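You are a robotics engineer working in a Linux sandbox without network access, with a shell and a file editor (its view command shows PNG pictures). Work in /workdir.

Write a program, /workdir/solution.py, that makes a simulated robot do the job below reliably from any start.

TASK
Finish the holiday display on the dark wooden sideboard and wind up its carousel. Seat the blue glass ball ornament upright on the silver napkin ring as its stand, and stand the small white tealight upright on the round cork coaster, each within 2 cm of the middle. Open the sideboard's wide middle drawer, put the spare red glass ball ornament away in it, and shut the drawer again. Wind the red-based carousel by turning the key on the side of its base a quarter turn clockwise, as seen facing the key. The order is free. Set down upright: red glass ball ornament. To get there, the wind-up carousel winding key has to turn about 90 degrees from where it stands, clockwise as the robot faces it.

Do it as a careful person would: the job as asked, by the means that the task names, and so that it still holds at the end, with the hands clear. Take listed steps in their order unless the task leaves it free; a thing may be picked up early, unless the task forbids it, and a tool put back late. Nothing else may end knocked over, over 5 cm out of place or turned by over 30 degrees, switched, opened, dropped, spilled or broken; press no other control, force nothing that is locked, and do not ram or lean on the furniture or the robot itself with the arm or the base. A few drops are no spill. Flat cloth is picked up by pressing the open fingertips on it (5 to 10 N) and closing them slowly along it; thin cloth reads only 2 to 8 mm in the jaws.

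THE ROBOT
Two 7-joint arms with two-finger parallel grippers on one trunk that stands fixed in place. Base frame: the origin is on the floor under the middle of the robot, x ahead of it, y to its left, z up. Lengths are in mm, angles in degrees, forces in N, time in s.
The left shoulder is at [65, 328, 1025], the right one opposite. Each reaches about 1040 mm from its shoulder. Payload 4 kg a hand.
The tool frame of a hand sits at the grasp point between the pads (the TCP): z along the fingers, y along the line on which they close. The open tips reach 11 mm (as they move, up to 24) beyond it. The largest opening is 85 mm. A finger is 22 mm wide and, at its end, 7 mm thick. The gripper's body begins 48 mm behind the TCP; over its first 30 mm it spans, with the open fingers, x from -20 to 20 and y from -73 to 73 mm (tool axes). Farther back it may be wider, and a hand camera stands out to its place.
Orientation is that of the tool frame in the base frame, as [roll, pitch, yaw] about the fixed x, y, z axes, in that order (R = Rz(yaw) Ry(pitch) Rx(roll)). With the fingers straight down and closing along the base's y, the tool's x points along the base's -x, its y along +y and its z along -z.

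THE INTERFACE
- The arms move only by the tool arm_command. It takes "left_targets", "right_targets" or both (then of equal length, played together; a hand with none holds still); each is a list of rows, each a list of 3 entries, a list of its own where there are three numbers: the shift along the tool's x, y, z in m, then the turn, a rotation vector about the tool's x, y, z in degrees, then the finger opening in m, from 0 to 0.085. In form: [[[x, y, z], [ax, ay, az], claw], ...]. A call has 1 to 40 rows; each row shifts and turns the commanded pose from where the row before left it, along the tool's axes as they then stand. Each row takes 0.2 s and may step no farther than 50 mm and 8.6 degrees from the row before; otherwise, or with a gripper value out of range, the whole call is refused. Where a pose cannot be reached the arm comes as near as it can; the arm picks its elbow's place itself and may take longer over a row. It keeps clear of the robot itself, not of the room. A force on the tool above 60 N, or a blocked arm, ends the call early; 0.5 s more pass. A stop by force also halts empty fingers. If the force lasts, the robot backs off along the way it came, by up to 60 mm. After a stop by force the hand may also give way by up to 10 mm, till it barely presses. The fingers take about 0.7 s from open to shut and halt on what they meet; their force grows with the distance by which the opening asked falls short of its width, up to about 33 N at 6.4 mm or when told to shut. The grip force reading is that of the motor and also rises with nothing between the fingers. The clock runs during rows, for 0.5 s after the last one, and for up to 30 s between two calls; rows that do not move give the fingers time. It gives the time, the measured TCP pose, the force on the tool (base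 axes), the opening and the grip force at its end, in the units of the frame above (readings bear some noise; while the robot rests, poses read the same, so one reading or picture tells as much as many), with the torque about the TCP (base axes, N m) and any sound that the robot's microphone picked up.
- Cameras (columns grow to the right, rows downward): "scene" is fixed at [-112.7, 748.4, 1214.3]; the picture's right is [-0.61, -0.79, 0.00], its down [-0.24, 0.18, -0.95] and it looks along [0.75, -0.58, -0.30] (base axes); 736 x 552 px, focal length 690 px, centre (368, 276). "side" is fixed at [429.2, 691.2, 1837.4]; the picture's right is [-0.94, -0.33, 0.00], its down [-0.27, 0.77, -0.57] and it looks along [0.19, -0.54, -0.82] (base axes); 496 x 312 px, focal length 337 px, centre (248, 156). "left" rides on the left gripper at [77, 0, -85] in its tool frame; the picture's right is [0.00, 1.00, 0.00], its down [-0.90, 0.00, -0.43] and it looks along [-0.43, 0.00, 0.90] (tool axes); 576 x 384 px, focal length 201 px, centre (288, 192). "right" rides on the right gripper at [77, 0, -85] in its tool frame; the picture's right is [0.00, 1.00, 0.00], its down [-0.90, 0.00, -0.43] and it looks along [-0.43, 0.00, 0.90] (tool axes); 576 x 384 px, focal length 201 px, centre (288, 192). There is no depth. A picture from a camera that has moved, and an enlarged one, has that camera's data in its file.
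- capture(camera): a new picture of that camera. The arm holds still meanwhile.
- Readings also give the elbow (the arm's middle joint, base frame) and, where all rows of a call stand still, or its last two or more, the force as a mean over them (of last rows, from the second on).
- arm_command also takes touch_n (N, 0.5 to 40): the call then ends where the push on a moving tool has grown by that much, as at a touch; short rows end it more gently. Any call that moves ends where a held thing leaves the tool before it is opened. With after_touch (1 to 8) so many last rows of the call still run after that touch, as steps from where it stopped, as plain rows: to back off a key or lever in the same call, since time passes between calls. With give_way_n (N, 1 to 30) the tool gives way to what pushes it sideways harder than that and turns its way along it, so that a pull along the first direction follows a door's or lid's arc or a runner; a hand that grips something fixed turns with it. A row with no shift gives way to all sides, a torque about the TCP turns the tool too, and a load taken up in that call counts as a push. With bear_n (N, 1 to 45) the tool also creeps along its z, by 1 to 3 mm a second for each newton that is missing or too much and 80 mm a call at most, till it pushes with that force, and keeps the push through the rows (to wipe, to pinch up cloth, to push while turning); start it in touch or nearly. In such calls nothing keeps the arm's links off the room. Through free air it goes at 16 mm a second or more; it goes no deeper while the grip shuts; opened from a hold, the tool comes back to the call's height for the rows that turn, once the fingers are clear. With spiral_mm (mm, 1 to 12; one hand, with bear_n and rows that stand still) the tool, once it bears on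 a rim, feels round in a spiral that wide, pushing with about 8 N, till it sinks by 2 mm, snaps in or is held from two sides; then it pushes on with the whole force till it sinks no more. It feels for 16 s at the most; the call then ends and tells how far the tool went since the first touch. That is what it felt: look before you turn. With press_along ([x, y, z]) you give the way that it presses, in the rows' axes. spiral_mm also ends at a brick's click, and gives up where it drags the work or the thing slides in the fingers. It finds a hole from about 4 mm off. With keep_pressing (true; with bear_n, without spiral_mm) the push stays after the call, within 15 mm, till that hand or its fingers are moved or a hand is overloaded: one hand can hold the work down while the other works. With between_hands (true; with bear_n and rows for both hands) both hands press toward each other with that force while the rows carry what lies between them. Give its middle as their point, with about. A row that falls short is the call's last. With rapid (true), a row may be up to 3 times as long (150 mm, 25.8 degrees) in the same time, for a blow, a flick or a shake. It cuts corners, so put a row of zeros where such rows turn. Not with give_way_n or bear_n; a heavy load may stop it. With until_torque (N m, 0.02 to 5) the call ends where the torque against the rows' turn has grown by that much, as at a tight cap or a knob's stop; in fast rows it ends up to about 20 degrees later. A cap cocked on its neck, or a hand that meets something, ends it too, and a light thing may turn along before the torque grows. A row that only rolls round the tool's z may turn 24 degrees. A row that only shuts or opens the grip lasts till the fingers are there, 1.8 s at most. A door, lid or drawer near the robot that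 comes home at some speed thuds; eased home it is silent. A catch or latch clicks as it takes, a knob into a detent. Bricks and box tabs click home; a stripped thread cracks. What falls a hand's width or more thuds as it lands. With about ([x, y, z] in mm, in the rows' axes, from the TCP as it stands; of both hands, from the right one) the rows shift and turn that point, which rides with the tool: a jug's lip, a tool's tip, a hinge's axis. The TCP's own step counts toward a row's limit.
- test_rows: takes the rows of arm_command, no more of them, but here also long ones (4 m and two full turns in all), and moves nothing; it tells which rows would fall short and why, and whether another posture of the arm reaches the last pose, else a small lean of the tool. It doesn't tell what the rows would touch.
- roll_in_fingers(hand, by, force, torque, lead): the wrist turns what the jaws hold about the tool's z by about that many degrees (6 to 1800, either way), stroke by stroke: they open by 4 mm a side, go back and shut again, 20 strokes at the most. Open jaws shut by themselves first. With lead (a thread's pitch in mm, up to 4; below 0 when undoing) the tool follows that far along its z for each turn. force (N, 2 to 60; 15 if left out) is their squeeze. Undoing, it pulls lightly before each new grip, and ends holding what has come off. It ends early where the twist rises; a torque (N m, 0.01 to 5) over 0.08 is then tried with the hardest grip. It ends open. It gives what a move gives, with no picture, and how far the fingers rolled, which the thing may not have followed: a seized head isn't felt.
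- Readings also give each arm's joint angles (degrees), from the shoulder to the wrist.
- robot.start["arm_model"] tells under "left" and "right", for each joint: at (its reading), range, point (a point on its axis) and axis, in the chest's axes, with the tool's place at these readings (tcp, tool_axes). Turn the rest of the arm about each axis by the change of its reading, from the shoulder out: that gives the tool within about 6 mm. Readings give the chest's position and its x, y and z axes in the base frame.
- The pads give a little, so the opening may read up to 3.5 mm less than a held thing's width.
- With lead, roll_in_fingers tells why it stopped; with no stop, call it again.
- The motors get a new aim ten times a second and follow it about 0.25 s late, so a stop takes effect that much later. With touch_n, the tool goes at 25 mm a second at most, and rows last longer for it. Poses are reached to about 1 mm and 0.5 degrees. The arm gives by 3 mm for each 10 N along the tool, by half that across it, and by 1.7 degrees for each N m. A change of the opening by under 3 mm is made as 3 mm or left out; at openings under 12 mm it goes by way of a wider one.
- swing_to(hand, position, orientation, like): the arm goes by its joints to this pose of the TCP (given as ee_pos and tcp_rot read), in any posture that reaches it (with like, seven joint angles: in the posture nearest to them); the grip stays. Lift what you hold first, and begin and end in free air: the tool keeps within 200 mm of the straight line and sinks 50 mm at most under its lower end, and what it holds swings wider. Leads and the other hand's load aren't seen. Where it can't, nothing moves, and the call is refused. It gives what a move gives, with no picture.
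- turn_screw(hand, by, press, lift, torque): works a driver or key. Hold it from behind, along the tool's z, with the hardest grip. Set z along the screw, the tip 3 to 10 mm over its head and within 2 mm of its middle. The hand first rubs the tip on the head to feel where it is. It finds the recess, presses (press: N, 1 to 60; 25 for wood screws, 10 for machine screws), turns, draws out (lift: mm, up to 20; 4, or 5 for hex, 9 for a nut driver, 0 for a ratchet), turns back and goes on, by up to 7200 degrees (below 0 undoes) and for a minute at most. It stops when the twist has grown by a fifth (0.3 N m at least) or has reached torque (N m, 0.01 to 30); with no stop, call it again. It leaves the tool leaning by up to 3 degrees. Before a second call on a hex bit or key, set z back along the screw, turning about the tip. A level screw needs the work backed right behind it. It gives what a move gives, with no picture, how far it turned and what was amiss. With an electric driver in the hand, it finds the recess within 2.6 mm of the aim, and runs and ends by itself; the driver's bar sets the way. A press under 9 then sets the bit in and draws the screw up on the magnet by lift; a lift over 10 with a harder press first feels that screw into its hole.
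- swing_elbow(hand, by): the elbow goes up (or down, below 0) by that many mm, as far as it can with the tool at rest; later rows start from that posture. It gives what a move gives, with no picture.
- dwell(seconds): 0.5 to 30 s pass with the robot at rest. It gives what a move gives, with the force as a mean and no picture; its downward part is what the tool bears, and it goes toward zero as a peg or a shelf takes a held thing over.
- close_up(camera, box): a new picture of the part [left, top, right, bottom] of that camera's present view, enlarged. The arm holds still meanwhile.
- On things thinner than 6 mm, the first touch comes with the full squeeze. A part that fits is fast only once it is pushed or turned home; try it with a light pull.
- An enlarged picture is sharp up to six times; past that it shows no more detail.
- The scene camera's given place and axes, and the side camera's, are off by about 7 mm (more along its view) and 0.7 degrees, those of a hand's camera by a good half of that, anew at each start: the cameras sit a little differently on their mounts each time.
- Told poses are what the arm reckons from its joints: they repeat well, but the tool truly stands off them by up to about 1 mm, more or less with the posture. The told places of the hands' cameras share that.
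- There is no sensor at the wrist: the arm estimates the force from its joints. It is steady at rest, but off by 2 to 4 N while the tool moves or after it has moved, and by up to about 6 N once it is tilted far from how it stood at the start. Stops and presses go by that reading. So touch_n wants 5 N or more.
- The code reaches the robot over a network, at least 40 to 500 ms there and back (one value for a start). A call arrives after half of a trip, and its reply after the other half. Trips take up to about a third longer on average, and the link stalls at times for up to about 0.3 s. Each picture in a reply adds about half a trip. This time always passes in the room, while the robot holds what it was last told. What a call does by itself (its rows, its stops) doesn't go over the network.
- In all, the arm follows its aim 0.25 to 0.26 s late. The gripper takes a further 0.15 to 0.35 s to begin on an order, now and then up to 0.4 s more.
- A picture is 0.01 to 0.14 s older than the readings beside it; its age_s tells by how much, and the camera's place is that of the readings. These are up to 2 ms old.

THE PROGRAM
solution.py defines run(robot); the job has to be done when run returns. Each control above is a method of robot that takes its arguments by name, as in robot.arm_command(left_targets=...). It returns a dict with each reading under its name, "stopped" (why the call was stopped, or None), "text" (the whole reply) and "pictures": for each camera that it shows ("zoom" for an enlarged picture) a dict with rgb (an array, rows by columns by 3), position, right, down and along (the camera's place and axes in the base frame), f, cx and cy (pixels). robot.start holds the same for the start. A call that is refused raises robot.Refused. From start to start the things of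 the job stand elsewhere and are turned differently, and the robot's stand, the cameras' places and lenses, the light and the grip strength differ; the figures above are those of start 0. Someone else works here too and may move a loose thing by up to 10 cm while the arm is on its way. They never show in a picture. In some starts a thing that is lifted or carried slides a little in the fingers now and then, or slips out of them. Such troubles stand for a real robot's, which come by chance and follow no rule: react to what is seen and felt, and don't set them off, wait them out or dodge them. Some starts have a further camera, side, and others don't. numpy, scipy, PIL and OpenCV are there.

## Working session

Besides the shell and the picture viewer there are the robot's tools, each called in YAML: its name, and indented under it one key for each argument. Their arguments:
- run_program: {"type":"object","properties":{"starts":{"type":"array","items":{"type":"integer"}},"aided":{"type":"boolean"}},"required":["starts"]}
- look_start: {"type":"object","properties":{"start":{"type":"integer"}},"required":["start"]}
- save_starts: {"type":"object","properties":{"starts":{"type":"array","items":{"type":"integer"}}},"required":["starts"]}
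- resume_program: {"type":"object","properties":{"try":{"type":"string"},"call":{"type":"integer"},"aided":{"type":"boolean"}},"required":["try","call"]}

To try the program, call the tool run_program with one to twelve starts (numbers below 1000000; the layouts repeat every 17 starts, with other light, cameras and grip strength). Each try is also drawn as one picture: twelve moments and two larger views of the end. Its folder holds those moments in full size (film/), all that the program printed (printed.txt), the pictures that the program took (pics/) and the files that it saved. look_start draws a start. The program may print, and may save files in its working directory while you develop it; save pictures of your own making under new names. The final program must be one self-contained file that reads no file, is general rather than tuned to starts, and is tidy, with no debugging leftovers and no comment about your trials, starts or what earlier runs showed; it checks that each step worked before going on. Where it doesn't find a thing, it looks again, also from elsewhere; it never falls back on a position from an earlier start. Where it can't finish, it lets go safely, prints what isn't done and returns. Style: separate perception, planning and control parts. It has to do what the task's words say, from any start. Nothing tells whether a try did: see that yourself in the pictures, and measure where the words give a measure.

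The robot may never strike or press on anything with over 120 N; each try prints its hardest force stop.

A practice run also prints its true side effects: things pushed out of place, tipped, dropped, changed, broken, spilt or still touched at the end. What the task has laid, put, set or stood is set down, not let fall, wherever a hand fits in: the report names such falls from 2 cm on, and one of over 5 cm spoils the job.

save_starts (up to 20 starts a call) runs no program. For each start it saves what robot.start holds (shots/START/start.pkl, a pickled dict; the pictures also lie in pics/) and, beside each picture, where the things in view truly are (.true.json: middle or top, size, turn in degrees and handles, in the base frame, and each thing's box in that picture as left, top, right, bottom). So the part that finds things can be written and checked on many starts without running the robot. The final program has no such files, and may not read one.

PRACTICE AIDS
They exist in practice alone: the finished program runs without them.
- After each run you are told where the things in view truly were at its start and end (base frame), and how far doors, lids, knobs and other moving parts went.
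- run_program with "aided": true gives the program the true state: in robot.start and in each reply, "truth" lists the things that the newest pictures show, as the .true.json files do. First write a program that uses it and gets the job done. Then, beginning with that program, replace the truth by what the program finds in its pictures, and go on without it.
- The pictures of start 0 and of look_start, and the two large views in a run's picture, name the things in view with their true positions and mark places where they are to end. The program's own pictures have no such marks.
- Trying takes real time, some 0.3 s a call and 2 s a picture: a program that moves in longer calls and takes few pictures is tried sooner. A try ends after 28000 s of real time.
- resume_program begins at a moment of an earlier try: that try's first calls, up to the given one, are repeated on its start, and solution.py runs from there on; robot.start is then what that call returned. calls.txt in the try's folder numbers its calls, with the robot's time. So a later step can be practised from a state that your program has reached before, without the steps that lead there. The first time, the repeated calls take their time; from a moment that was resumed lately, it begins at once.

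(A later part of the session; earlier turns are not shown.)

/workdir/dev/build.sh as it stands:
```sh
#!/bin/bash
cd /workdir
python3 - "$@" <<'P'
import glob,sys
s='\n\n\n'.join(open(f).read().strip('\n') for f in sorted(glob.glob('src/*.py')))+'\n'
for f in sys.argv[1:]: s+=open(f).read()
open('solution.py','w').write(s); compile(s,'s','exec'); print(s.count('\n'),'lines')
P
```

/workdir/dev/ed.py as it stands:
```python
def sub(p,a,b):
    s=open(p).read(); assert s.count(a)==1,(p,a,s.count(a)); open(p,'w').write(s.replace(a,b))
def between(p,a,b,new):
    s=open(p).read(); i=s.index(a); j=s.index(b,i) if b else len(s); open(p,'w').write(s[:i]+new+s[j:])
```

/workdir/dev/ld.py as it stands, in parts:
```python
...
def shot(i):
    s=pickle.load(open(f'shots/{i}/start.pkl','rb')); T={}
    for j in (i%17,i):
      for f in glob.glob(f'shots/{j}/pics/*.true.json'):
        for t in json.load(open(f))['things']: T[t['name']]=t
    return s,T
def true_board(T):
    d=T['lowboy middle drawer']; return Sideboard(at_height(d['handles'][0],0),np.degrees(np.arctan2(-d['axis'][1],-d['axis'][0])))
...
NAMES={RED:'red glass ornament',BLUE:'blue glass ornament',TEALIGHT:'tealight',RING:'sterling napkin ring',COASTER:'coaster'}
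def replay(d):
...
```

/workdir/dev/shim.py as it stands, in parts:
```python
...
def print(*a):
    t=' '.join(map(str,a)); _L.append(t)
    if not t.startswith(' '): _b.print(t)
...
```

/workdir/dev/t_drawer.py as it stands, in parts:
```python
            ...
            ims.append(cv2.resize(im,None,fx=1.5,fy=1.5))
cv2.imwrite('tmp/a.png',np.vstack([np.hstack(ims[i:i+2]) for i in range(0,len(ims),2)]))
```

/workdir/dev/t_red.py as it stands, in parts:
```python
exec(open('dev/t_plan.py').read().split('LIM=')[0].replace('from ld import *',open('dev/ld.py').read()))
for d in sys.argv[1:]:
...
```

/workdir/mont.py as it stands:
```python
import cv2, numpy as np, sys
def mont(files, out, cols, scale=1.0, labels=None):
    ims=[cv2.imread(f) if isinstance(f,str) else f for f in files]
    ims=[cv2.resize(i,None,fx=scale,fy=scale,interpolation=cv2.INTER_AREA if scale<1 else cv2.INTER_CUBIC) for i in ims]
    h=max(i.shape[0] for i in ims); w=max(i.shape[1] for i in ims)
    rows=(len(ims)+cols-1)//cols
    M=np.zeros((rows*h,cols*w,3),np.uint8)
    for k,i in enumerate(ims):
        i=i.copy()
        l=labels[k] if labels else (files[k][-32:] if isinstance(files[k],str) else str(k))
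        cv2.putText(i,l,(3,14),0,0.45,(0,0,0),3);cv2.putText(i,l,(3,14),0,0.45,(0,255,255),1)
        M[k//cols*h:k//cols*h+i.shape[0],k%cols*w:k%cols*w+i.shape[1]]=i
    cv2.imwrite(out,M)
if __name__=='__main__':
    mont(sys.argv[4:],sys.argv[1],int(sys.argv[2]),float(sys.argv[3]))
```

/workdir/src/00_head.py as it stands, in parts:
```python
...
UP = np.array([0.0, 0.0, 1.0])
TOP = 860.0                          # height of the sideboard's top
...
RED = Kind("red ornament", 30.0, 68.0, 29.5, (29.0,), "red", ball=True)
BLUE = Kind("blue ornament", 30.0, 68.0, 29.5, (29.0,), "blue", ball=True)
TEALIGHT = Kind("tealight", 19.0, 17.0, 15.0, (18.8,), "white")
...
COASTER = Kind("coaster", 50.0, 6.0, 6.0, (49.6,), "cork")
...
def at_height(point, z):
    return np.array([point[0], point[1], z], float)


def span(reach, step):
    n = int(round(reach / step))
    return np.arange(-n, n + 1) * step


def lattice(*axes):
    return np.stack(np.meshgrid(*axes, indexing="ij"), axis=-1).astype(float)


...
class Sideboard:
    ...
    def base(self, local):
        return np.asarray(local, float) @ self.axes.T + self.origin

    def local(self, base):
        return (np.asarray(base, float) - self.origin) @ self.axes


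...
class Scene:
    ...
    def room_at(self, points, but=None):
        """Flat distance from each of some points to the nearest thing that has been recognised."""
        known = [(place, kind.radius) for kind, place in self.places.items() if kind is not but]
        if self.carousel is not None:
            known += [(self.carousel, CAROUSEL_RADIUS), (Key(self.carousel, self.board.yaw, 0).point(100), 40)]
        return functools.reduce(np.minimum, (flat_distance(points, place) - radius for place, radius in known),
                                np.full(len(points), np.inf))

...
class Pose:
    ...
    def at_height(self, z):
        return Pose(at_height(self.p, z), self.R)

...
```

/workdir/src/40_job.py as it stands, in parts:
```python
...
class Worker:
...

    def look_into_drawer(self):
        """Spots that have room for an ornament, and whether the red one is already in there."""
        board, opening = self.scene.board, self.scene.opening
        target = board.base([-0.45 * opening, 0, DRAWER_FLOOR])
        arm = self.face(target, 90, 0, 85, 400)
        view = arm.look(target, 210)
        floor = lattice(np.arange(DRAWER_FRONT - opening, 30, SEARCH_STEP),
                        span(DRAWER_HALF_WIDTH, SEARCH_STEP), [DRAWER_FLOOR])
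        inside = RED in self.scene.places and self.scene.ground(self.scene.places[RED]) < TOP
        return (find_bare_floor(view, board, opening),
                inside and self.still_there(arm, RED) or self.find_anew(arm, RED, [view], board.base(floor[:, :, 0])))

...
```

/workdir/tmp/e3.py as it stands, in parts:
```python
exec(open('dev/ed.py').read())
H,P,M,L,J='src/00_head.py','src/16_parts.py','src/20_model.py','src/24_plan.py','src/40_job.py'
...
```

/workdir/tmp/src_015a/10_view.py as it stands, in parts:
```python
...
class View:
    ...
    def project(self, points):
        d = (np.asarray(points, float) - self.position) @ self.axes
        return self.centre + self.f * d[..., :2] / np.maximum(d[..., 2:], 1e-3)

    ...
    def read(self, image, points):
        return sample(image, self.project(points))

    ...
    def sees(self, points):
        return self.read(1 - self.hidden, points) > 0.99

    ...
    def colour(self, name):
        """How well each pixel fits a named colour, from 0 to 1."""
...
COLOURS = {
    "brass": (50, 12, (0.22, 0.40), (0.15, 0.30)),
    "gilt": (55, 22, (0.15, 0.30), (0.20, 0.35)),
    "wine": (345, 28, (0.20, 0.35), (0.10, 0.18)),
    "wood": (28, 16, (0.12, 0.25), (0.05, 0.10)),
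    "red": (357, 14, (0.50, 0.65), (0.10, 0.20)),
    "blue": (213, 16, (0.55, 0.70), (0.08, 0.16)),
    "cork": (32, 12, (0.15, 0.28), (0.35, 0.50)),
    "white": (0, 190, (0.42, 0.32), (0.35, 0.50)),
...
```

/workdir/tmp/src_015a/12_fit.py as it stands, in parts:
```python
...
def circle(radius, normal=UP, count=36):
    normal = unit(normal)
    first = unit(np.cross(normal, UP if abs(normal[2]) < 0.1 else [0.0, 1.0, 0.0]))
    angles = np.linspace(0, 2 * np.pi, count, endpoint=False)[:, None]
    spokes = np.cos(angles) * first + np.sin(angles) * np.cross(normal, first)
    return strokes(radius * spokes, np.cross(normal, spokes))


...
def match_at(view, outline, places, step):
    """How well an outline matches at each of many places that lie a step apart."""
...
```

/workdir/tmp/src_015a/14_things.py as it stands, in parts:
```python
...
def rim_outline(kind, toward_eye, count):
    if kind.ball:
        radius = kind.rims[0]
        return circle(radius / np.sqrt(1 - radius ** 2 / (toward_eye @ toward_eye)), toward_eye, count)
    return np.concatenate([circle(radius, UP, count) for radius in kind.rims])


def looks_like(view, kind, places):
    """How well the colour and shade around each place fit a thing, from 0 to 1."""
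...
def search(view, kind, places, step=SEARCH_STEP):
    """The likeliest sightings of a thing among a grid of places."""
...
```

```bash
cd /workdir && cat dev/t_search.py; python3 dev/t_search.py runs/012_start33 runs/013_start203 runs/014_start305; sed -n 1,40p runs/012_start33/log.txt | cut -c1-170
```

```text
from ld import *
for d in sys.argv[1:]:
    S=replay(d); s=int(d.split('start')[1]); b=true_board(shot(s%17)[1]); out=[]; done=set(); op=0
    for e in S['views']:
        t=e['truth'].get('lowboy middle drawer'); op=t['now'] if t else op
        if len(e['args'])<2 or e['args'][1] not in(165,210): continue
        v=e['view']
        for k in KINDS:
            t=e['truth'].get(NAMES[k])
            if not t or e['load']==k.name: continue
            c=np.array(t['centre']); g=TOP if c[2]>TOP else DRAWER_FLOOR
            if (g<TOP)!=(e['args'][1]==210) or c[2]>g+k.height/2+3 or (k is RING and e['truth'].get(NAMES[BLUE],{'centre':[0,0,0]})['centre'][2]>900): continue
            c=at_height(c,g+k.level)
            if not v.sees(c+circle(k.radius)[:,0]).all(): continue
            key=(k.name,*(c/10).round(),*(v.position/40).round())
            if key in done: continue
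            done.add(key)
            grid=b.base(lattice(np.arange(4,360,2.),b.local(e['args'][0])[1]+span(380,2.),[TOP])[:,:,0]) if g==TOP else b.base(lattice(np.arange(-op,40,2.),span(205,2.),[g])[:,:,0])
            f=sorted(search(v,k,grid+k.level*UP),key=lambda s:-s.score)
            hit=[i for i,x in enumerate(f) if np.linalg.norm(x.place-c)<9]
            rival=max([x.score for i,x in enumerate(f) if i not in hit],default=0)
            if not hit or hit[0] or f[0].score<0.4 or rival>0.3 or g<TOP: out.append(f"#{e['n']} {k.name[:4]}{'D' if g<TOP else ''} "+(f"r{hit[0]} {f[hit[0]].score:.2f}/{rival:.2f}" if hit else 'MISS'))
    print(d[5:],len(done),*out,sep=' | ')
012_start33 | 5 | #1 coas MISS | #1 napk r0 0.71/0.34 | #2 teal r0 0.55/0.42
013_start203 | 5 | #1 napk r0 0.75/0.34 | #2 teal r0 0.70/0.38
014_start305 | 17 | #1 coas MISS | #1 napk r0 0.77/0.33 | #2 teal r0 0.69/0.32 | #26 red D r0 0.63/0.25 | #46 napk r0 0.77/0.33
   board [688. 296.   0.] 0.0 s2.21
  8 l swing dq 1 p[ 399.9  459.7 1250.5] q[-34 -11   1  86 -17  80  34] F[-1.   0.6 -1.6] g85.2/0.0  
   mount [-3.2 -0.7 -0.5  0.2 -0.  -0.2] s0.73
  16 r swing dq 1 p[ 399.7 -379.9 1249.6] q[-14 -15   1  89  -8  77  15] F[-1.1 -0.9 -0.1] g85.2/0.0  
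   mount [-0.4  3.9 -2.8 -0.1  0.1 -0.2] s0.82
  21 l swing dq 1 p[ 655.6  189.5 1110.2] q[ 18  18  -1  84  16  45 -27] F[-2.2  1.6 -1.3] g85.2/0.1  
   #3 sight red ornament [892.2 178.6 889.5] s0.78 err[-3.8  0.6] tilt 0 foot 860.0
     cap 3
   #4 sight blue ornament [855.3   9.3 889.5] s0.72 err[-2.7  2.3] tilt 0 foot 860.0
     cap 3
   #5 sight coaster [746.  145.4 866. ] s0.74 err[-2.   0.4] tilt 0 foot 860.0
   #6 sight napkin ring [733.  -28.2 888. ] s0.69 err[-1.   0.8] tilt 0 foot 860.0
   #7 sight tealight [761.6 289.5 875. ] s0.62 err[-1.4  0.5] tilt 0 foot 860.0
   carousel [ 817. -215.  860.] s0.72
   carousel [ 818.5 -216.5  860. ] s0.76
  26 l arm_c rows 3  p[ 630.8  230.2 1110. ] q[ 13  13  -2  90  13  42 -22] F[-2.   1.5 -1.8] g85.2/0.1  
   clutter 4073
  32 l swing dq 2 p[556.  296.5 810.1] q[  6  36   1 131  -7 -23   2] F[-1.2  0.6 -1.3] g85.2/0.1  
   #11 pull [681.8 275.8 755.3] s0.74 ([[685.0, 275.0, 754.0]], 0.0)
  37 l swing dq 2 p[ 581.7 -216.6  918.9] q[ 61  54   2  59  45  53 -84] F[-4.5  0.3 -1.4] g85.2/0.0  
   #12 key [ 747.9 -219.1  892. ] a-3.0 s0.54 ([750.0, -220.0, 892.0], 0.1)
 PLAN key_pushes [('l', 0.3), ('l', 0.4), ('l', 0.4), ('l', 0.6)] [ 80.9   0.  -58.8] [ 80.9   0.  -58.8]
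  40 l swing dq 2 p[ 637.3 -207.   967.2] q[ 59  54   2  60  60  51 -92] F[-2.6  2.7 -1. ] g85.2/0.1  
  41 l arm_c rows 1  p[ 637.  -206.1  967.1] q[ 59  54   2  60  60  50 -92] F[-4.1  2.2  0.6] g50.5/0.1  
  42 l arm_c rows 4  p[ 694.3 -205.1  961.1] q[ 54  59   1  49  57  51 -84] F[-5.   1.7 -1.4] g50.5/0.1  
  49 l arm_c rows 27 {'touch_n': 20} p[ 694.  -211.4  897.1] q[ 56  64   4  51  59  46 -91] F[-4.2  0.5 -0.5] g50.5/1.0  
   #13 key [ 749.3 -218.8  892. ] a72.9 s0.59 ([750.0, -220.0, 892.0], 74.0)
  50 l arm_c rows 4 {'touch_n': 20} p[ 693.9 -207.4  893.8] q[ 56  64   4  52  60  46 -92] F[-3.7  0.1 -1.1] g50.8/0.6  
   #14 key [ 749.2 -218.7  892. ] a86.8 s0.58 ([750.0, -220.0, 892.0], 86.5)
  54 l arm_c rows 12  p[ 661.6 -219.3  963. ] q[ 57  58   0  52  58  52 -87] F[-3.4  1.2  0.5] g50.5/0.0  
  56 l swing dq 1 p[ 581.5 -219.8  920.5] q[ 61  54   1  58  45  53 -83] F[-3.9  2.2 -1.9] g50.5/0.0  
  57 l arm_c rows 1  p[ 581.8 -219.6  920.3] q[ 61  54   1  58  45  53 -83] F[-4.   2.4 -2.1] g85.2/0.1  
   #15 key [ 747.9 -218.   892. ] a86.2 s0.58 ([750.0, -220.0, 892.0], 86.5)
 PLAN pulls [('l', 1.4), ('l', 1.5), ('r', 1.7), ('r', 1.7)] [ 74.   64.3 -19.8] [ 74.   64.3 -19.8]
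  60 l swing dq 1 p[575.1  54.6 860.3] q[ 56  54   2  88  66  66 -77] F[-2.7  0.2 -0.6] g85.2/0.1  
  63 l swing dq 0 p[540.1 238.3 905.4] q[ 49  53   0 118  88  78 -71] F[-3.1  1.7  1.2] g85.2/0.0  
  64 l arm_c rows 1  p[539.9 238.  905.1] q[ 49  53   0 118  88  79 -72] F[-5.2  2.1  1.1] g21.7/0.0  
  67 l arm_c rows 8  p[640.6 237.6 764.2] q[ 43  75   4  96  95  73 -71] F[-4.   2.   1.8] g22.0/0.0  
  70 l arm_c rows 12 {'touch_n': 6} p[666.4 260.  758.8] q[ 40  76   6  94  98  71 -71] F[-6.1  1.7  1.1] g22.0/0.1  
  71 l arm_c rows 1  p[666.3 259.8 759.4] q[ 40  76   6  94  98  71 -71] F[-4.7  2.4  2.4] g6.5/22.0  
```

```bash
cd /workdir && cat > tmp/t1.py <<'E'
exec(open('dev/ld.py').read())
for d in ('runs/012_start33','runs/014_start305'):
  S=replay(d); s,T=shot(16); b=true_board(T); ims=[]
  for e in S['views'][:2]:
    v=e['view']; c=at_height(T['coaster']['centre'],866); k=COASTER
    print('looks',looks_like(v,k,c),'match',match_at(v,rim_outline(k,v.position-c,24),c+lattice(span(4,2),span(4,2),[0])[:,:,0],2).max(), v.sees(c))
    grid=b.base(lattice(np.arange(4,360,2.),b.local(e['args'][0])[1]+span(380,2.),[TOP])[:,:,0])
    print([(b.local(x.place).round(),round(float(x.score),2)) for x in search(v,k,grid+k.level*UP)], b.local(c))
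    ims.append(np.hstack([v.rgb[:,:,::-1],np.dstack([v.colour('cork')*255]*3).astype(np.uint8)]))
cv2.imwrite('tmp/a.png',np.vstack(ims))
E
python3 tmp/t1.py
```

```text
looks 0.0 match 0.6418773950124189 True
[] [  63. -130.  866.]
looks 1.0 match 0.742757054788151 True
[(array([  61., -130.,  866.]), 0.74)] [  63. -130.  866.]
looks 0.0 match 0.6678487613835832 True
[] [  63. -130.  866.]
looks 1.0 match 0.7590033635261668 True
[(array([  63., -130.,  866.]), 0.76)] [  63. -130.  866.]
```

View /workdir/tmp/a.png

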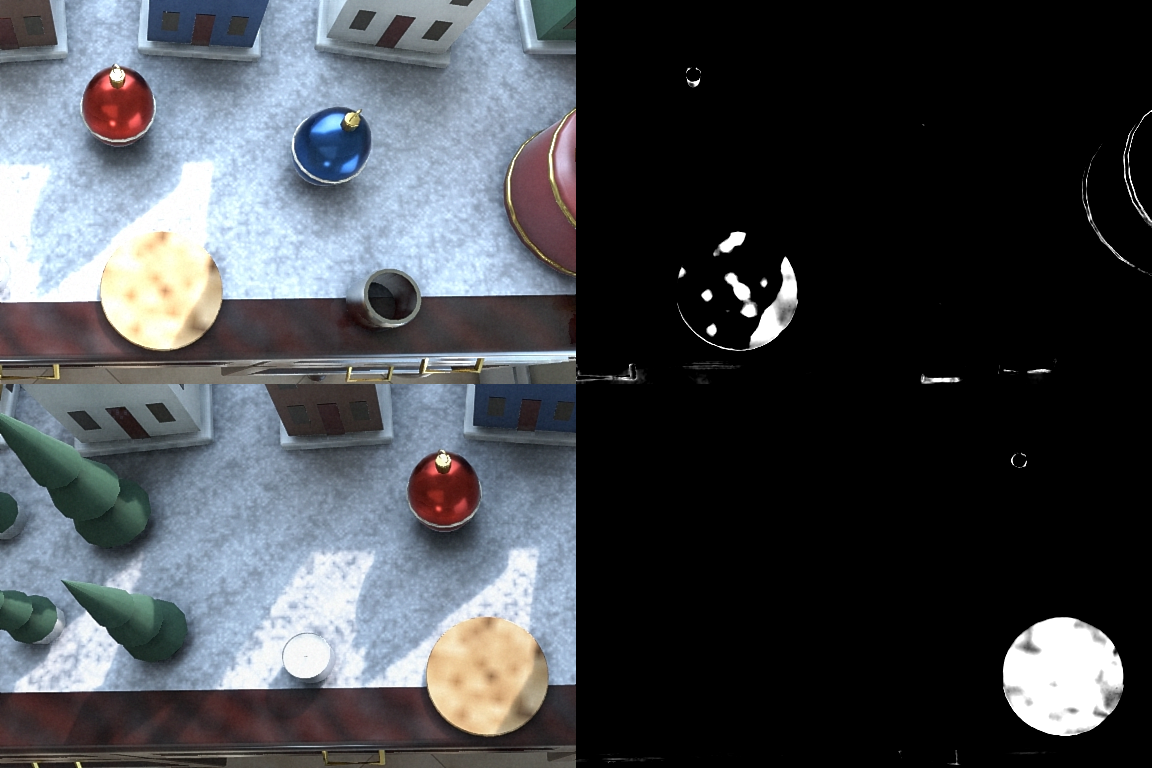

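```bash
cd /workdir && cat > tmp/t2.py <<'E'
exec(open('dev/ld.py').read())
for d in sorted(glob.glob('runs/01[234]_*')):
  S=replay(d); o=[]
  for e in S['views'][:9]:
    t=e['truth'].get('coaster'); v=e['view']
    if not t: continue
    c=at_height(t['centre'],866); P=c+np.concatenate([circle(r,UP,10)[:,0] for r in(20,35)])
    if not v.sees(P).all(): continue
    hsv=cv2.cvtColor(cv2.GaussianBlur(v.rgb.astype(np.float32)/255,(0,0),.7),cv2.COLOR_RGB2HSV); o.append(np.median(v.read(hsv,P),0))
  o=np.array(o)*[1,100,100]; print(d[5:],o.min(0).round(),o.max(0).round())
E
python3 tmp/t2.py
```

```text
012_start17 [36. 32. 76.] [37. 34. 82.]
012_start19 [35. 34. 63.] [35. 35. 69.]
012_start21 [35. 36. 61.] [36. 38. 68.]
012_start22 [38. 30. 65.] [38. 32. 80.]
012_start23 [36. 32. 68.] [36. 34. 80.]
012_start24 [41. 28. 65.] [42. 29. 72.]
012_start27 [35. 30. 81.] [40. 36. 98.]
012_start29 [38. 31. 68.] [39. 33. 78.]
012_start30 [35. 29. 62.] [36. 31. 80.]
012_start31 [40. 29. 60.] [41. 31. 71.]
012_start32 [40. 26. 68.] [41. 27. 70.]
012_start33 [37. 18. 99.] [ 59.  35. 100.]
013_start201 [34. 34. 64.] [35. 35. 76.]
013_start202 [38. 31. 59.] [39. 33. 76.]
013_start203 [33. 33. 81.] [39. 39. 92.]
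013_start204 [34. 35. 79.] [34. 37. 91.]
013_start205 [37. 28. 78.] [39. 34. 91.]
013_start206 [36. 34. 65.] [37. 35. 74.]
013_start207 [36. 29. 57.] [37. 34. 73.]
013_start208 [33. 35. 63.] [34. 38. 71.]
013_start209 [34. 34. 60.] [35. 36. 76.]
013_start210 [35. 33. 62.] [35. 34. 78.]
013_start211 [35. 34. 71.] [35. 37. 81.]
013_start213 [34. 35. 72.] [35. 36. 79.]
014_start301 [34. 34. 68.] [34. 37. 83.]
014_start302 [38. 31. 63.] [40. 33. 79.]
014_start303 [42. 31. 71.] [43. 33. 81.]
014_start305 [34. 23. 88.] [ 54.  37. 100.]
014_start308 [37. 34. 65.] [38. 35. 78.]
014_start310 [37. 28. 89.] [41. 31. 99.]
014_start311 [35. 33. 63.] [35. 35. 79.]
014_start315 [38. 31. 74.] [38. 33. 86.]
```

```bash
cd /workdir && python3 - <<'E'
exec(open('dev/ed.py').read())
sub('src/10_view.py','"cork": (32, 12, (0.15, 0.28), (0.35, 0.50))','"cork": (44, 22, (0.08, 0.17), (0.30, 0.45))')
E
cat > tmp/t3.py <<'E'
exec(open('dev/ld.py').read())
R={k:[] for k in('wood','red','blue','white','napkin')}
for d in sorted(glob.glob('runs/01[234]_*')):
  S=replay(d); b=true_board(shot(int(d.split('start')[1])%17)[1])
  for e in S['views']:
    v=e['view']
    def st(P):
        if not v.sees(P).all(): return []
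        hsv=cv2.cvtColor(cv2.GaussianBlur(v.rgb.astype(np.float32)/255,(0,0),.7),cv2.COLOR_RGB2HSV); p=v.project(P).astype(int); x=hsv[p[:,1],p[:,0]]; x[:,0]=(x[:,0]+60)%360-60; return [np.median(x,0)*[1,100,100]]
    if 'look_into_drawer' in e['by'] and 'recognise' not in e['by']:
        for y in(-140,140): R['wood']+=st(b.base([-80,y,723])+circle(20)[:,0])
        R['napkin']+=st(b.base([-40,0,723])+circle(20)[:,0])
    if e['n']<8:
      for k in(RED,BLUE,TEALIGHT):
        t=e['truth'].get(NAMES[k])
        if t: R[k.colour]+=st(at_height(t['centre'],TOP+k.level)+circle(.55*k.radius)[:,0])
for k,o in R.items(): print(k,len(o),np.min(o,0).round(),np.median(o,0).round(),np.max(o,0).round(),COLOURS.get(k))
E
python3 tmp/t3.py; python3 dev/t_search.py runs/01[23]_* | grep -i "coas\|MISS\|r[12]"
```

```text
wood 182 [ 6. 28. 24.] [26. 46. 40.] [32. 78. 62.] (28, 16, (0.12, 0.25), (0.05, 0.1))
red 77 [ 3. 71. 32.] [ 4. 75. 46.] [ 5. 79. 61.] (357, 14, (0.5, 0.65), (0.1, 0.2))
blue 73 [213.  66.  26.] [215.  71.  35.] [217.  75.  45.] (213, 16, (0.55, 0.7), (0.08, 0.16))
white 99 [-5.  0. 78.] [181.   2.  99.] [235.  25. 100.] (0, 190, (0.42, 0.32), (0.35, 0.5))
napkin 91 [-0. 74. 22.] [ 1. 78. 32.] [ 2. 83. 45.] None
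```

```bash
cd /workdir && dev/build.sh dev/shim.py && python3 -c "
print([(s,s%17) for s in range(400,418)])"
```

```text
1710 lines
[(400, 9), (401, 10), (402, 11), (403, 12), (404, 13), (405, 14), (406, 15), (407, 16), (408, 0), (409, 1), (410, 2), (411, 3), (412, 4), (413, 5), (414, 6), (415, 7), (416, 8), (417, 9)]
```

run_program:
  starts: [400,401,402,405,407,408,409,410,412,413,415,416]
  aided: true

```text
start 400: the program ran to its end; ended at 321 s after 177 calls; force stops 0; side effects: none; picture: runs/015_start400/film.png
truly, at the start (base frame, mm): lowboy middle drawer middle [867.0, -337.0, 749.0], slid to 0.0 (shut 0.0, open 320.0); blue glass ornament middle [692.0, -515.0, 892.0], turned -174.0 degrees; sterling napkin ring middle [607.0, -474.0, 874.0], turned -69.0 degrees; tealight middle [870.0, -255.0, 868.0], turned -160.0 degrees; coaster middle [651.0, -382.0, 863.0], turned 135.0 degrees; red glass ornament middle [822.0, -313.0, 892.0], turned 153.0 degrees; wind-up carousel winding key middle [414.0, -602.0, 892.0], turned to 0.1 degrees (shut 0.0, open 360.0); wind-up carousel platform middle [495.0, -665.0, 997.0], turned to -0.0 degrees (shut 0.0, open 360.0); wind-up carousel middle [495.0, -665.0, 887.0], turned -135.0 degrees; village chapel middle [719.0, -674.0, 984.0], turned -145.0 degrees; village boathouse middle [598.0, -800.0, 914.0], turned -136.0 degrees; lowboy upper right drawer middle [560.0, -647.0, 750.0], slid to 0.0 (shut 0.0, open 320.0)
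truly, at the end (base frame, mm): lowboy middle drawer middle [867.0, -337.0, 749.0], slid to 0.0 (shut 0.0, open 320.0); blue glass ornament middle [607.0, -474.0, 915.0], turned -174.0 degrees; sterling napkin ring middle [608.0, -474.0, 874.0], turned -69.0 degrees; tealight middle [650.0, -382.0, 874.0], turned 150.0 degrees; coaster middle [651.0, -382.0, 863.0], turned 135.0 degrees; red glass ornament middle [969.0, -240.0, 755.0], turned 143.0 degrees; wind-up carousel winding key middle [423.0, -593.0, 879.0], turned to 85.9 degrees (shut 0.0, open 360.0); wind-up carousel platform middle [495.0, -664.0, 997.0], turned to 215.2 degrees (shut 0.0, open 360.0)
truly, parts that move: lowboy middle drawer slides from 0 (shut) to 320 (open) mm: 0 at the start, 0 to 241.7 on the way, 0 at the end; wind-up carousel winding key turns from 0 (shut) to 360 (open) degrees: 0.1 at the start, 0.1 to 85.9 on the way, 85.9 at the end; wind-up carousel platform turns from 0 (shut) to 360 (open) degrees: -0 at the start, -0 to 215.2 on the way, 215.2 at the end; lowboy upper right drawer slides from 0 (shut) to 320 (open) mm: 0 at the start, 0 to 0 on the way, 0 at the end; lowboy lower right drawer slides from 0 (shut) to 320 (open) mm: 0 at the start, 0 to 0 on the way, 0 at the end; lowboy upper left drawer slides from 0 (shut) to 320 (open) mm: 0 at the start, 0 to 0 on the way, 0 at the end
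The job is done.

start 401: the program ran to its end; ended at 408 s after 202 calls; force stops 0; side effects: none; picture: runs/015_start401/film.png
truly, at the start (base frame, mm): lowboy middle drawer middle [852.0, 375.0, 749.0], slid to 0.0 (shut 0.0, open 320.0); blue glass ornament middle [906.0, 123.0, 892.0], turned 123.0 degrees; sterling napkin ring middle [776.0, 66.0, 874.0], turned -173.0 degrees; tealight middle [805.0, 354.0, 868.0], turned -1.0 degrees; coaster middle [757.0, 210.0, 863.0], turned -74.0 degrees; red glass ornament middle [735.0, 377.0, 892.0], turned 178.0 degrees; wind-up carousel winding key middle [718.0, -133.0, 892.0], turned to 0.1 degrees (shut 0.0, open 360.0)
truly, at the end (base frame, mm): lowboy middle drawer middle [852.0, 375.0, 749.0], slid to 0.0 (shut 0.0, open 320.0); blue glass ornament middle [777.0, 65.0, 915.0], turned 133.0 degrees; sterling napkin ring middle [778.0, 65.0, 874.0], turned -172.0 degrees; tealight middle [758.0, 209.0, 874.0], turned -1.0 degrees; coaster middle [757.0, 210.0, 863.0], turned -74.0 degrees; red glass ornament middle [858.0, 514.0, 755.0], turned 169.0 degrees; wind-up carousel winding key middle [718.0, -119.0, 879.0], turned to 90.7 degrees (shut 0.0, open 360.0)
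truly, parts that move: lowboy middle drawer slides from 0 (shut) to 320 (open) mm: 0 at the start, 0 to 238.2 on the way, 0 at the end; wind-up carousel winding key turns from 0 (shut) to 360 (open) degrees: 0.1 at the start, 0.1 to 90.7 on the way, 90.7 at the end; wind-up carousel platform turns from 0 (shut) to 360 (open) degrees: -0 at the start, -0 to 230.5 on the way, 230.5 at the end; lowboy upper right drawer slides from 0 (shut) to 320 (open) mm: 0 at the start, 0 to 0 on the way, 0 at the end; lowboy lower right drawer slides from 0 (shut) to 320 (open) mm: 0 at the start, 0 to 0 on the way, 0 at the end; lowboy upper left drawer slides from 0 (shut) to 320 (open) mm: 0 at the start, 0 to 0 on the way, 0 at the end
While trying to put the red ornament into the drawer: the red ornament is no longer where it was seen.
The job is done.

start 402: the program ran to its end; ended at 343 s after 177 calls; force stops 0; side effects: none; picture: runs/015_start402/film.png
truly, at the start (base frame, mm): lowboy middle drawer middle [902.0, 275.0, 749.0], slid to 0.0 (shut 0.0, open 320.0); blue glass ornament middle [979.0, 231.0, 892.0], turned 79.0 degrees; sterling napkin ring middle [844.0, -8.0, 874.0], turned -26.0 degrees; tealight middle [963.0, 72.0, 868.0], turned -147.0 degrees; coaster middle [796.0, 123.0, 863.0], turned 71.0 degrees; red glass ornament middle [900.0, 248.0, 892.0], turned 179.0 degrees; wind-up carousel winding key middle [768.0, -233.0, 892.0], turned to 0.1 degrees (shut 0.0, open 360.0)
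truly, at the end (base frame, mm): lowboy middle drawer middle [902.0, 275.0, 749.0], slid to 0.0 (shut 0.0, open 320.0); blue glass ornament middle [845.0, -8.0, 915.0], turned 78.0 degrees; sterling napkin ring middle [845.0, -8.0, 874.0], turned -26.0 degrees; tealight middle [797.0, 123.0, 874.0], turned -147.0 degrees; coaster middle [796.0, 123.0, 863.0], turned 71.0 degrees; red glass ornament middle [914.0, 145.0, 755.0], turned 149.0 degrees; wind-up carousel winding key middle [768.0, -216.0, 879.0], turned to 87.8 degrees (shut 0.0, open 360.0)
truly, parts that move: lowboy middle drawer slides from 0 (shut) to 320 (open) mm: 0 at the start, 0 to 239.6 on the way, 0 at the end; wind-up carousel winding key turns from 0 (shut) to 360 (open) degrees: 0.1 at the start, 0.1 to 87.8 on the way, 87.8 at the end; lowboy upper right drawer slides from 0 (shut) to 320 (open) mm: 0 at the start, 0 to 0 on the way, 0 at the end; wind-up carousel platform turns from 0 (shut) to 360 (open) degrees: -0 at the start, -0 to 234.2 on the way, 234.2 at the end; lowboy lower right drawer slides from 0 (shut) to 320 (open) mm: 0 at the start, 0 to 0 on the way, 0 at the end
The job is done.

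start 405: the program ran to its end; ended at 307 s after 178 calls; force stops 0; side effects: none; picture: runs/015_start405/film.png
truly, at the start (base frame, mm): lowboy middle drawer middle [802.0, 325.0, 749.0], slid to 0.0 (shut 0.0, open 320.0); blue glass ornament middle [838.0, 110.0, 892.0], turned 64.0 degrees; sterling napkin ring middle [847.0, 19.0, 874.0], turned 100.0 degrees; tealight middle [682.0, 211.0, 868.0], turned -42.0 degrees; coaster middle [720.0, 87.0, 863.0], turned 67.0 degrees; red glass ornament middle [790.0, 329.0, 892.0], turned -2.0 degrees; wind-up carousel winding key middle [668.0, -183.0, 892.0], turned to 0.1 degrees (shut 0.0, open 360.0); wind-up carousel platform middle [770.0, -170.0, 997.0], turned to -0.0 degrees (shut 0.0, open 360.0); wind-up carousel middle [770.0, -170.0, 887.0], turned -90.0 degrees; village fir tree middle [755.0, 435.0, 905.0], turned 180.0 degrees
truly, at the end (base frame, mm): lowboy middle drawer middle [802.0, 325.0, 749.0], slid to 0.0 (shut 0.0, open 320.0); blue glass ornament middle [847.0, 19.0, 915.0], turned 83.0 degrees; sterling napkin ring middle [847.0, 19.0, 874.0], turned 100.0 degrees; tealight middle [720.0, 87.0, 874.0], turned -62.0 degrees; coaster middle [720.0, 87.0, 863.0], turned 67.0 degrees; red glass ornament middle [802.0, 464.0, 755.0], turned -1.0 degrees; wind-up carousel winding key middle [668.0, -167.0, 879.0], turned to 84.7 degrees (shut 0.0, open 360.0)
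truly, parts that move: lowboy middle drawer slides from 0 (shut) to 320 (open) mm: 0 at the start, 0 to 237.5 on the way, 0 at the end; wind-up carousel winding key turns from 0 (shut) to 360 (open) degrees: 0.1 at the start, 0.1 to 84.7 on the way, 84.7 at the end; wind-up carousel platform turns from 0 (shut) to 360 (open) degrees: -0 at the start, -0 to 215.9 on the way, 215.9 at the end; lowboy upper right drawer slides from 0 (shut) to 320 (open) mm: 0 at the start, 0 to 0 on the way, 0 at the end; lowboy lower right drawer slides from 0 (shut) to 320 (open) mm: 0 at the start, 0 to 0 on the way, 0 at the end; lowboy upper left drawer slides from 0 (shut) to 320 (open) mm: 0 at the start, 0 to 0 on the way, 0 at the end
The job is done.

start 407: the program ran to its end; ended at 322 s after 178 calls; force stops 0; side effects: none; picture: runs/015_start407/film.png
truly, at the start (base frame, mm): lowboy middle drawer middle [852.0, 275.0, 749.0], slid to 0.0 (shut 0.0, open 320.0); blue glass ornament middle [858.0, 7.0, 892.0], turned 128.0 degrees; sterling napkin ring middle [734.0, -29.0, 874.0], turned -119.0 degrees; tealight middle [763.0, 289.0, 868.0], turned 160.0 degrees; coaster middle [748.0, 145.0, 863.0], turned 80.0 degrees; red glass ornament middle [896.0, 178.0, 892.0], turned 45.0 degrees; wind-up carousel winding key middle [718.0, -233.0, 892.0], turned to 0.1 degrees (shut 0.0, open 360.0); wind-up carousel platform middle [820.0, -220.0, 997.0], turned to -0.0 degrees (shut 0.0, open 360.0)
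truly, at the end (base frame, mm): lowboy middle drawer middle [852.0, 275.0, 749.0], slid to 0.0 (shut 0.0, open 320.0); blue glass ornament middle [736.0, -29.0, 915.0], turned 148.0 degrees; sterling napkin ring middle [736.0, -29.0, 874.0], turned -119.0 degrees; tealight middle [748.0, 144.0, 874.0], turned 160.0 degrees; coaster middle [748.0, 145.0, 863.0], turned 80.0 degrees; red glass ornament middle [862.0, 144.0, 755.0], turned 19.0 degrees; wind-up carousel winding key middle [718.0, -218.0, 879.0], turned to 87.5 degrees (shut 0.0, open 360.0)
truly, parts that move: lowboy middle drawer slides from 0 (shut) to 320 (open) mm: 0 at the start, 0 to 239.4 on the way, 0 at the end; wind-up carousel winding key turns from 0 (shut) to 360 (open) degrees: 0.1 at the start, 0.1 to 87.5 on the way, 87.5 at the end; wind-up carousel platform turns from 0 (shut) to 360 (open) degrees: -0 at the start, -0 to 228.2 on the way, 228.2 at the end; lowboy upper right drawer slides from 0 (shut) to 320 (open) mm: 0 at the start, 0 to 0 on the way, 0 at the end; lowboy lower right drawer slides from 0 (shut) to 320 (open) mm: 0 at the start, 0 to 0 on the way, 0 at the end
The job is done.

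start 408: the program ran to its end; ended at 285 s after 174 calls; force stops 0; side effects: none; picture: runs/015_start408/film.png
truly, at the start (base frame, mm): lowboy middle drawer middle [852.0, 375.0, 749.0], slid to 0.0 (shut 0.0, open 320.0); blue glass ornament middle [841.0, 90.0, 892.0], turned 180.0 degrees; sterling napkin ring middle [765.0, 81.0, 874.0], turned 177.0 degrees; tealight middle [771.0, 328.0, 868.0], turned 111.0 degrees; coaster middle [731.0, 190.0, 863.0], turned 180.0 degrees; red glass ornament middle [845.0, 207.0, 892.0], turned 175.0 degrees; wind-up carousel winding key middle [718.0, -133.0, 892.0], turned to 0.1 degrees (shut 0.0, open 360.0); wind-up carousel platform middle [820.0, -120.0, 997.0], turned to -0.0 degrees (shut 0.0, open 360.0); wind-up carousel middle [820.0, -120.0, 887.0], turned -90.0 degrees
truly, at the end (base frame, mm): lowboy middle drawer middle [852.0, 375.0, 749.0], slid to 0.0 (shut 0.0, open 320.0); blue glass ornament middle [765.0, 81.0, 915.0], turned 180.0 degrees; sterling napkin ring middle [765.0, 81.0, 874.0], turned 177.0 degrees; tealight middle [730.0, 190.0, 874.0], turned 111.0 degrees; coaster middle [731.0, 190.0, 863.0], turned 180.0 degrees; red glass ornament middle [867.0, 233.0, 755.0], turned 166.0 degrees; wind-up carousel winding key middle [718.0, -120.0, 879.0], turned to 86.3 degrees (shut 0.0, open 360.0)
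truly, parts that move: lowboy middle drawer slides from 0 (shut) to 320 (open) mm: 0 at the start, 0 to 241 on the way, 0 at the end; wind-up carousel winding key turns from 0 (shut) to 360 (open) degrees: 0.1 at the start, 0.1 to 86.3 on the way, 86.3 at the end; wind-up carousel platform turns from 0 (shut) to 360 (open) degrees: -0 at the start, -0 to 206.2 on the way, 206.2 at the end; lowboy upper right drawer slides from 0 (shut) to 320 (open) mm: 0 at the start, 0 to 0 on the way, 0 at the end; lowboy lower right drawer slides from 0 (shut) to 320 (open) mm: 0 at the start, 0 to 0 on the way, 0 at the end
The job is done.

start 409: the program ran to its end; ended at 303 s after 176 calls; force stops 0; side effects: none; picture: runs/015_start409/film.png
truly, at the start (base frame, mm): lowboy middle drawer middle [852.0, 275.0, 749.0], slid to 0.0 (shut 0.0, open 320.0); blue glass ornament middle [863.0, 6.0, 892.0], turned -136.0 degrees; sterling napkin ring middle [759.0, -35.0, 874.0], turned -7.0 degrees; tealight middle [842.0, 329.0, 868.0], turned -25.0 degrees; coaster middle [742.0, 110.0, 863.0], turned -162.0 degrees; red glass ornament middle [874.0, 218.0, 892.0], turned -19.0 degrees; wind-up carousel winding key middle [718.0, -233.0, 892.0], turned to 0.1 degrees (shut 0.0, open 360.0); wind-up carousel platform middle [820.0, -220.0, 997.0], turned to -0.0 degrees (shut 0.0, open 360.0); wind-up carousel middle [820.0, -220.0, 887.0], turned -90.0 degrees
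truly, at the end (base frame, mm): lowboy middle drawer middle [852.0, 275.0, 749.0], slid to 0.0 (shut 0.0, open 320.0); blue glass ornament middle [760.0, -36.0, 915.0], turned -126.0 degrees; sterling napkin ring middle [760.0, -36.0, 874.0], turned -8.0 degrees; tealight middle [742.0, 110.0, 874.0], turned -45.0 degrees; coaster middle [742.0, 110.0, 863.0], turned -162.0 degrees; red glass ornament middle [854.0, 133.0, 755.0], turned -39.0 degrees; wind-up carousel winding key middle [718.0, -220.0, 879.0], turned to 89.7 degrees (shut 0.0, open 360.0)
truly, parts that move: lowboy middle drawer slides from 0 (shut) to 320 (open) mm: 0 at the start, 0 to 240.4 on the way, 0 at the end; wind-up carousel winding key turns from 0 (shut) to 360 (open) degrees: 0.1 at the start, 0.1 to 89.7 on the way, 89.7 at the end; wind-up carousel platform turns from 0 (shut) to 360 (open) degrees: -0 at the start, -0 to 207.7 on the way, 207.7 at the end; lowboy upper right drawer slides from 0 (shut) to 320 (open) mm: 0 at the start, 0 to 0 on the way, 0 at the end; lowboy lower right drawer slides from 0 (shut) to 320 (open) mm: 0 at the start, 0 to 0 on the way, 0 at the end
The job is done.

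start 410: the program ran to its end; ended at 317 s after 176 calls; force stops 0; side effects: none; picture: runs/015_start410/film.png
truly, at the start (base frame, mm): lowboy middle drawer middle [902.0, 275.0, 749.0], slid to 0.0 (shut 0.0, open 320.0); blue glass ornament middle [965.0, -18.0, 892.0], turned -168.0 degrees; sterling napkin ring middle [820.0, -87.0, 874.0], turned 180.0 degrees; tealight middle [878.0, 255.0, 868.0], turned -21.0 degrees; coaster middle [804.0, 52.0, 863.0], turned 139.0 degrees; red glass ornament middle [945.0, 113.0, 892.0], turned -65.0 degrees; wind-up carousel winding key middle [768.0, -233.0, 892.0], turned to 0.1 degrees (shut 0.0, open 360.0)
truly, at the end (base frame, mm): lowboy middle drawer middle [902.0, 275.0, 749.0], slid to 0.0 (shut 0.0, open 320.0); blue glass ornament middle [821.0, -88.0, 915.0], turned -168.0 degrees; sterling napkin ring middle [821.0, -88.0, 874.0], turned 180.0 degrees; tealight middle [803.0, 52.0, 874.0], turned -31.0 degrees; coaster middle [804.0, 52.0, 863.0], turned 139.0 degrees; red glass ornament middle [893.0, 124.0, 755.0], turned -116.0 degrees; wind-up carousel winding key middle [768.0, -218.0, 879.0], turned to 86.9 degrees (shut 0.0, open 360.0)
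truly, parts that move: lowboy middle drawer slides from 0 (shut) to 320 (open) mm: 0 at the start, 0 to 239.1 on the way, 0 at the end; wind-up carousel winding key turns from 0 (shut) to 360 (open) degrees: 0.1 at the start, 0.1 to 86.9 on the way, 86.9 at the end; lowboy upper right drawer slides from 0 (shut) to 320 (open) mm: 0 at the start, 0 to 0 on the way, 0 at the end; wind-up carousel platform turns from 0 (shut) to 360 (open) degrees: -0 at the start, -0 to 219.4 on the way, 219.4 at the end; lowboy lower right drawer slides from 0 (shut) to 320 (open) mm: 0 at the start, 0 to 0 on the way, 0 at the end
The job is done.

start 412: the program ran to its end; ended at 315 s after 174 calls; force stops 0; side effects: none; picture: runs/015_start412/film.png
truly, at the start (base frame, mm): lowboy middle drawer middle [802.0, 275.0, 749.0], slid to 0.0 (shut 0.0, open 320.0); blue glass ornament middle [779.0, -72.0, 892.0], turned 167.0 degrees; sterling napkin ring middle [690.0, -81.0, 874.0], turned 178.0 degrees; tealight middle [782.0, 176.0, 868.0], turned 158.0 degrees; coaster middle [720.0, 52.0, 863.0], turned 180.0 degrees; red glass ornament middle [869.0, 34.0, 892.0], turned -66.0 degrees; wind-up carousel winding key middle [668.0, -233.0, 892.0], turned to 0.1 degrees (shut 0.0, open 360.0)
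truly, at the end (base frame, mm): lowboy middle drawer middle [802.0, 275.0, 749.0], slid to 0.0 (shut 0.0, open 320.0); blue glass ornament middle [690.0, -81.0, 915.0], turned 177.0 degrees; sterling napkin ring middle [690.0, -81.0, 874.0], turned 178.0 degrees; tealight middle [720.0, 52.0, 874.0], turned 148.0 degrees; coaster middle [720.0, 52.0, 863.0], turned 180.0 degrees; red glass ornament middle [796.0, 136.0, 755.0], turned -96.0 degrees; wind-up carousel winding key middle [668.0, -220.0, 879.0], turned to 89.4 degrees (shut 0.0, open 360.0)
truly, parts that move: lowboy middle drawer slides from 0 (shut) to 320 (open) mm: 0 at the start, 0 to 234.9 on the way, 0 at the end; wind-up carousel winding key turns from 0 (shut) to 360 (open) degrees: 0.1 at the start, 0.1 to 89.4 on the way, 89.4 at the end; wind-up carousel platform turns from 0 (shut) to 360 (open) degrees: -0 at the start, -0 to 227.7 on the way, 227.7 at the end; lowboy upper right drawer slides from 0 (shut) to 320 (open) mm: 0 at the start, 0 to 0 on the way, 0 at the end; lowboy lower right drawer slides from 0 (shut) to 320 (open) mm: 0 at the start, 0 to 0 on the way, 0 at the end
The job is done.

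start 413: the program ran to its end; ended at 339 s after 177 calls; force stops 0; side effects: none; picture: runs/015_start413/film.png
truly, at the start (base frame, mm): lowboy middle drawer middle [852.0, 275.0, 749.0], slid to 0.0 (shut 0.0, open 320.0); blue glass ornament middle [919.0, 55.0, 892.0], turned 33.0 degrees; sterling napkin ring middle [762.0, -9.0, 874.0], turned 103.0 degrees; tealight middle [751.0, 420.0, 868.0], turned -107.0 degrees; coaster middle [771.0, 104.0, 863.0], turned -45.0 degrees; red glass ornament middle [856.0, 329.0, 892.0], turned 88.0 degrees; wind-up carousel winding key middle [718.0, -233.0, 892.0], turned to 0.1 degrees (shut 0.0, open 360.0)
truly, at the end (base frame, mm): lowboy middle drawer middle [852.0, 275.0, 749.0], slid to 0.0 (shut 0.0, open 320.0); blue glass ornament middle [763.0, -10.0, 915.0], turned 43.0 degrees; sterling napkin ring middle [763.0, -10.0, 874.0], turned 103.0 degrees; tealight middle [771.0, 103.0, 874.0], turned -106.0 degrees; coaster middle [771.0, 104.0, 863.0], turned -45.0 degrees; red glass ornament middle [855.0, 417.0, 755.0], turned 102.0 degrees; wind-up carousel winding key middle [718.0, -220.0, 879.0], turned to 88.1 degrees (shut 0.0, open 360.0)
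truly, parts that move: lowboy middle drawer slides from 0 (shut) to 320 (open) mm: 0 at the start, 0 to 238.4 on the way, 0 at the end; wind-up carousel winding key turns from 0 (shut) to 360 (open) degrees: 0.1 at the start, 0.1 to 88.1 on the way, 88.1 at the end; wind-up carousel platform turns from 0 (shut) to 360 (open) degrees: -0 at the start, -0 to 213 on the way, 213 at the end; lowboy upper right drawer slides from 0 (shut) to 320 (open) mm: 0 at the start, 0 to 0 on the way, 0 at the end; lowboy lower right drawer slides from 0 (shut) to 320 (open) mm: 0 at the start, 0 to 0 on the way, 0 at the end; lowboy upper left drawer slides from 0 (shut) to 320 (open) mm: 0 at the start, 0 to 0 on the way, 0 at the end; lowboy lower left drawer slides from 0 (shut) to 320 (open) mm: 0 at the start, 0 to 0 on the way, 0 at the end
The job is done.

start 415: the program ran to its end; ended at 379 s after 195 calls; force stops 0; side effects: none; picture: runs/015_start415/film.png
truly, at the start (base frame, mm): lowboy middle drawer middle [902.0, 275.0, 749.0], slid to 0.0 (shut 0.0, open 320.0); blue glass ornament middle [885.0, -30.0, 892.0], turned -142.0 degrees; sterling napkin ring middle [802.0, -66.0, 874.0], turned -15.0 degrees; tealight middle [887.0, 142.0, 868.0], turned 91.0 degrees; coaster middle [795.0, 90.0, 863.0], turned 180.0 degrees; red glass ornament middle [844.0, 327.0, 892.0], turned -122.0 degrees; wind-up carousel winding key middle [768.0, -233.0, 892.0], turned to 0.1 degrees (shut 0.0, open 360.0)
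truly, at the end (base frame, mm): lowboy middle drawer middle [902.0, 275.0, 749.0], slid to 0.0 (shut 0.0, open 320.0); blue glass ornament middle [803.0, -67.0, 915.0], turned -152.0 degrees; sterling napkin ring middle [803.0, -67.0, 874.0], turned -15.0 degrees; tealight middle [795.0, 90.0, 874.0], turned 106.0 degrees; coaster middle [795.0, 90.0, 863.0], turned 180.0 degrees; red glass ornament middle [914.0, 425.0, 755.0], turned -121.0 degrees; wind-up carousel winding key middle [768.0, -217.0, 879.0], turned to 85.4 degrees (shut 0.0, open 360.0)
truly, parts that move: lowboy middle drawer slides from 0 (shut) to 320 (open) mm: 0 at the start, 0 to 240 on the way, 0 at the end; wind-up carousel winding key turns from 0 (shut) to 360 (open) degrees: 0.1 at the start, 0.1 to 85.4 on the way, 85.4 at the end; lowboy upper right drawer slides from 0 (shut) to 320 (open) mm: 0 at the start, 0 to 0 on the way, 0 at the end; lowboy lower right drawer slides from 0 (shut) to 320 (open) mm: 0 at the start, 0 to 0 on the way, 0 at the end; wind-up carousel platform turns from 0 (shut) to 360 (open) degrees: -0 at the start, -0 to 227.5 on the way, 227.5 at the end; lowboy upper left drawer slides from 0 (shut) to 320 (open) mm: 0 at the start, 0 to 0 on the way, 0 at the end
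While trying to stand the tealight on the coaster: the tealight is no longer where it was seen.
The job is done.

start 416: the program ran to its end; ended at 374 s after 179 calls; force stops 0; side effects: none; picture: runs/015_start416/film.png
truly, at the start (base frame, mm): lowboy middle drawer middle [802.0, 325.0, 749.0], slid to 0.0 (shut 0.0, open 320.0); blue glass ornament middle [695.0, 43.0, 892.0], turned 8.0 degrees; sterling napkin ring middle [767.0, 4.0, 874.0], turned -81.0 degrees; tealight middle [902.0, 341.0, 868.0], turned 41.0 degrees; coaster middle [720.0, 160.0, 863.0], turned -154.0 degrees; red glass ornament middle [764.0, 292.0, 892.0], turned -76.0 degrees; wind-up carousel winding key middle [668.0, -183.0, 892.0], turned to 0.1 degrees (shut 0.0, open 360.0); wind-up carousel platform middle [770.0, -170.0, 997.0], turned to -0.0 degrees (shut 0.0, open 360.0); wind-up carousel middle [770.0, -170.0, 887.0], turned -90.0 degrees
truly, at the end (base frame, mm): lowboy middle drawer middle [802.0, 325.0, 749.0], slid to 0.0 (shut 0.0, open 320.0); blue glass ornament middle [767.0, 4.0, 915.0], turned -2.0 degrees; sterling napkin ring middle [767.0, 4.0, 874.0], turned -82.0 degrees; tealight middle [720.0, 161.0, 874.0], turned 21.0 degrees; coaster middle [720.0, 160.0, 863.0], turned -154.0 degrees; red glass ornament middle [797.0, 185.0, 755.0], turned -96.0 degrees; wind-up carousel winding key middle [668.0, -170.0, 879.0], turned to 87.4 degrees (shut 0.0, open 360.0)
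truly, parts that move: lowboy middle drawer slides from 0 (shut) to 320 (open) mm: 0 at the start, 0 to 237.4 on the way, 0 at the end; wind-up carousel winding key turns from 0 (shut) to 360 (open) degrees: 0.1 at the start, 0.1 to 87.4 on the way, 87.4 at the end; wind-up carousel platform turns from 0 (shut) to 360 (open) degrees: -0 at the start, -0 to 212.9 on the way, 212.9 at the end; lowboy upper right drawer slides from 0 (shut) to 320 (open) mm: 0 at the start, 0 to 0 on the way, 0 at the end; lowboy lower right drawer slides from 0 (shut) to 320 (open) mm: 0 at the start, 0 to 0 on the way, 0 at the end
The job is done.
```

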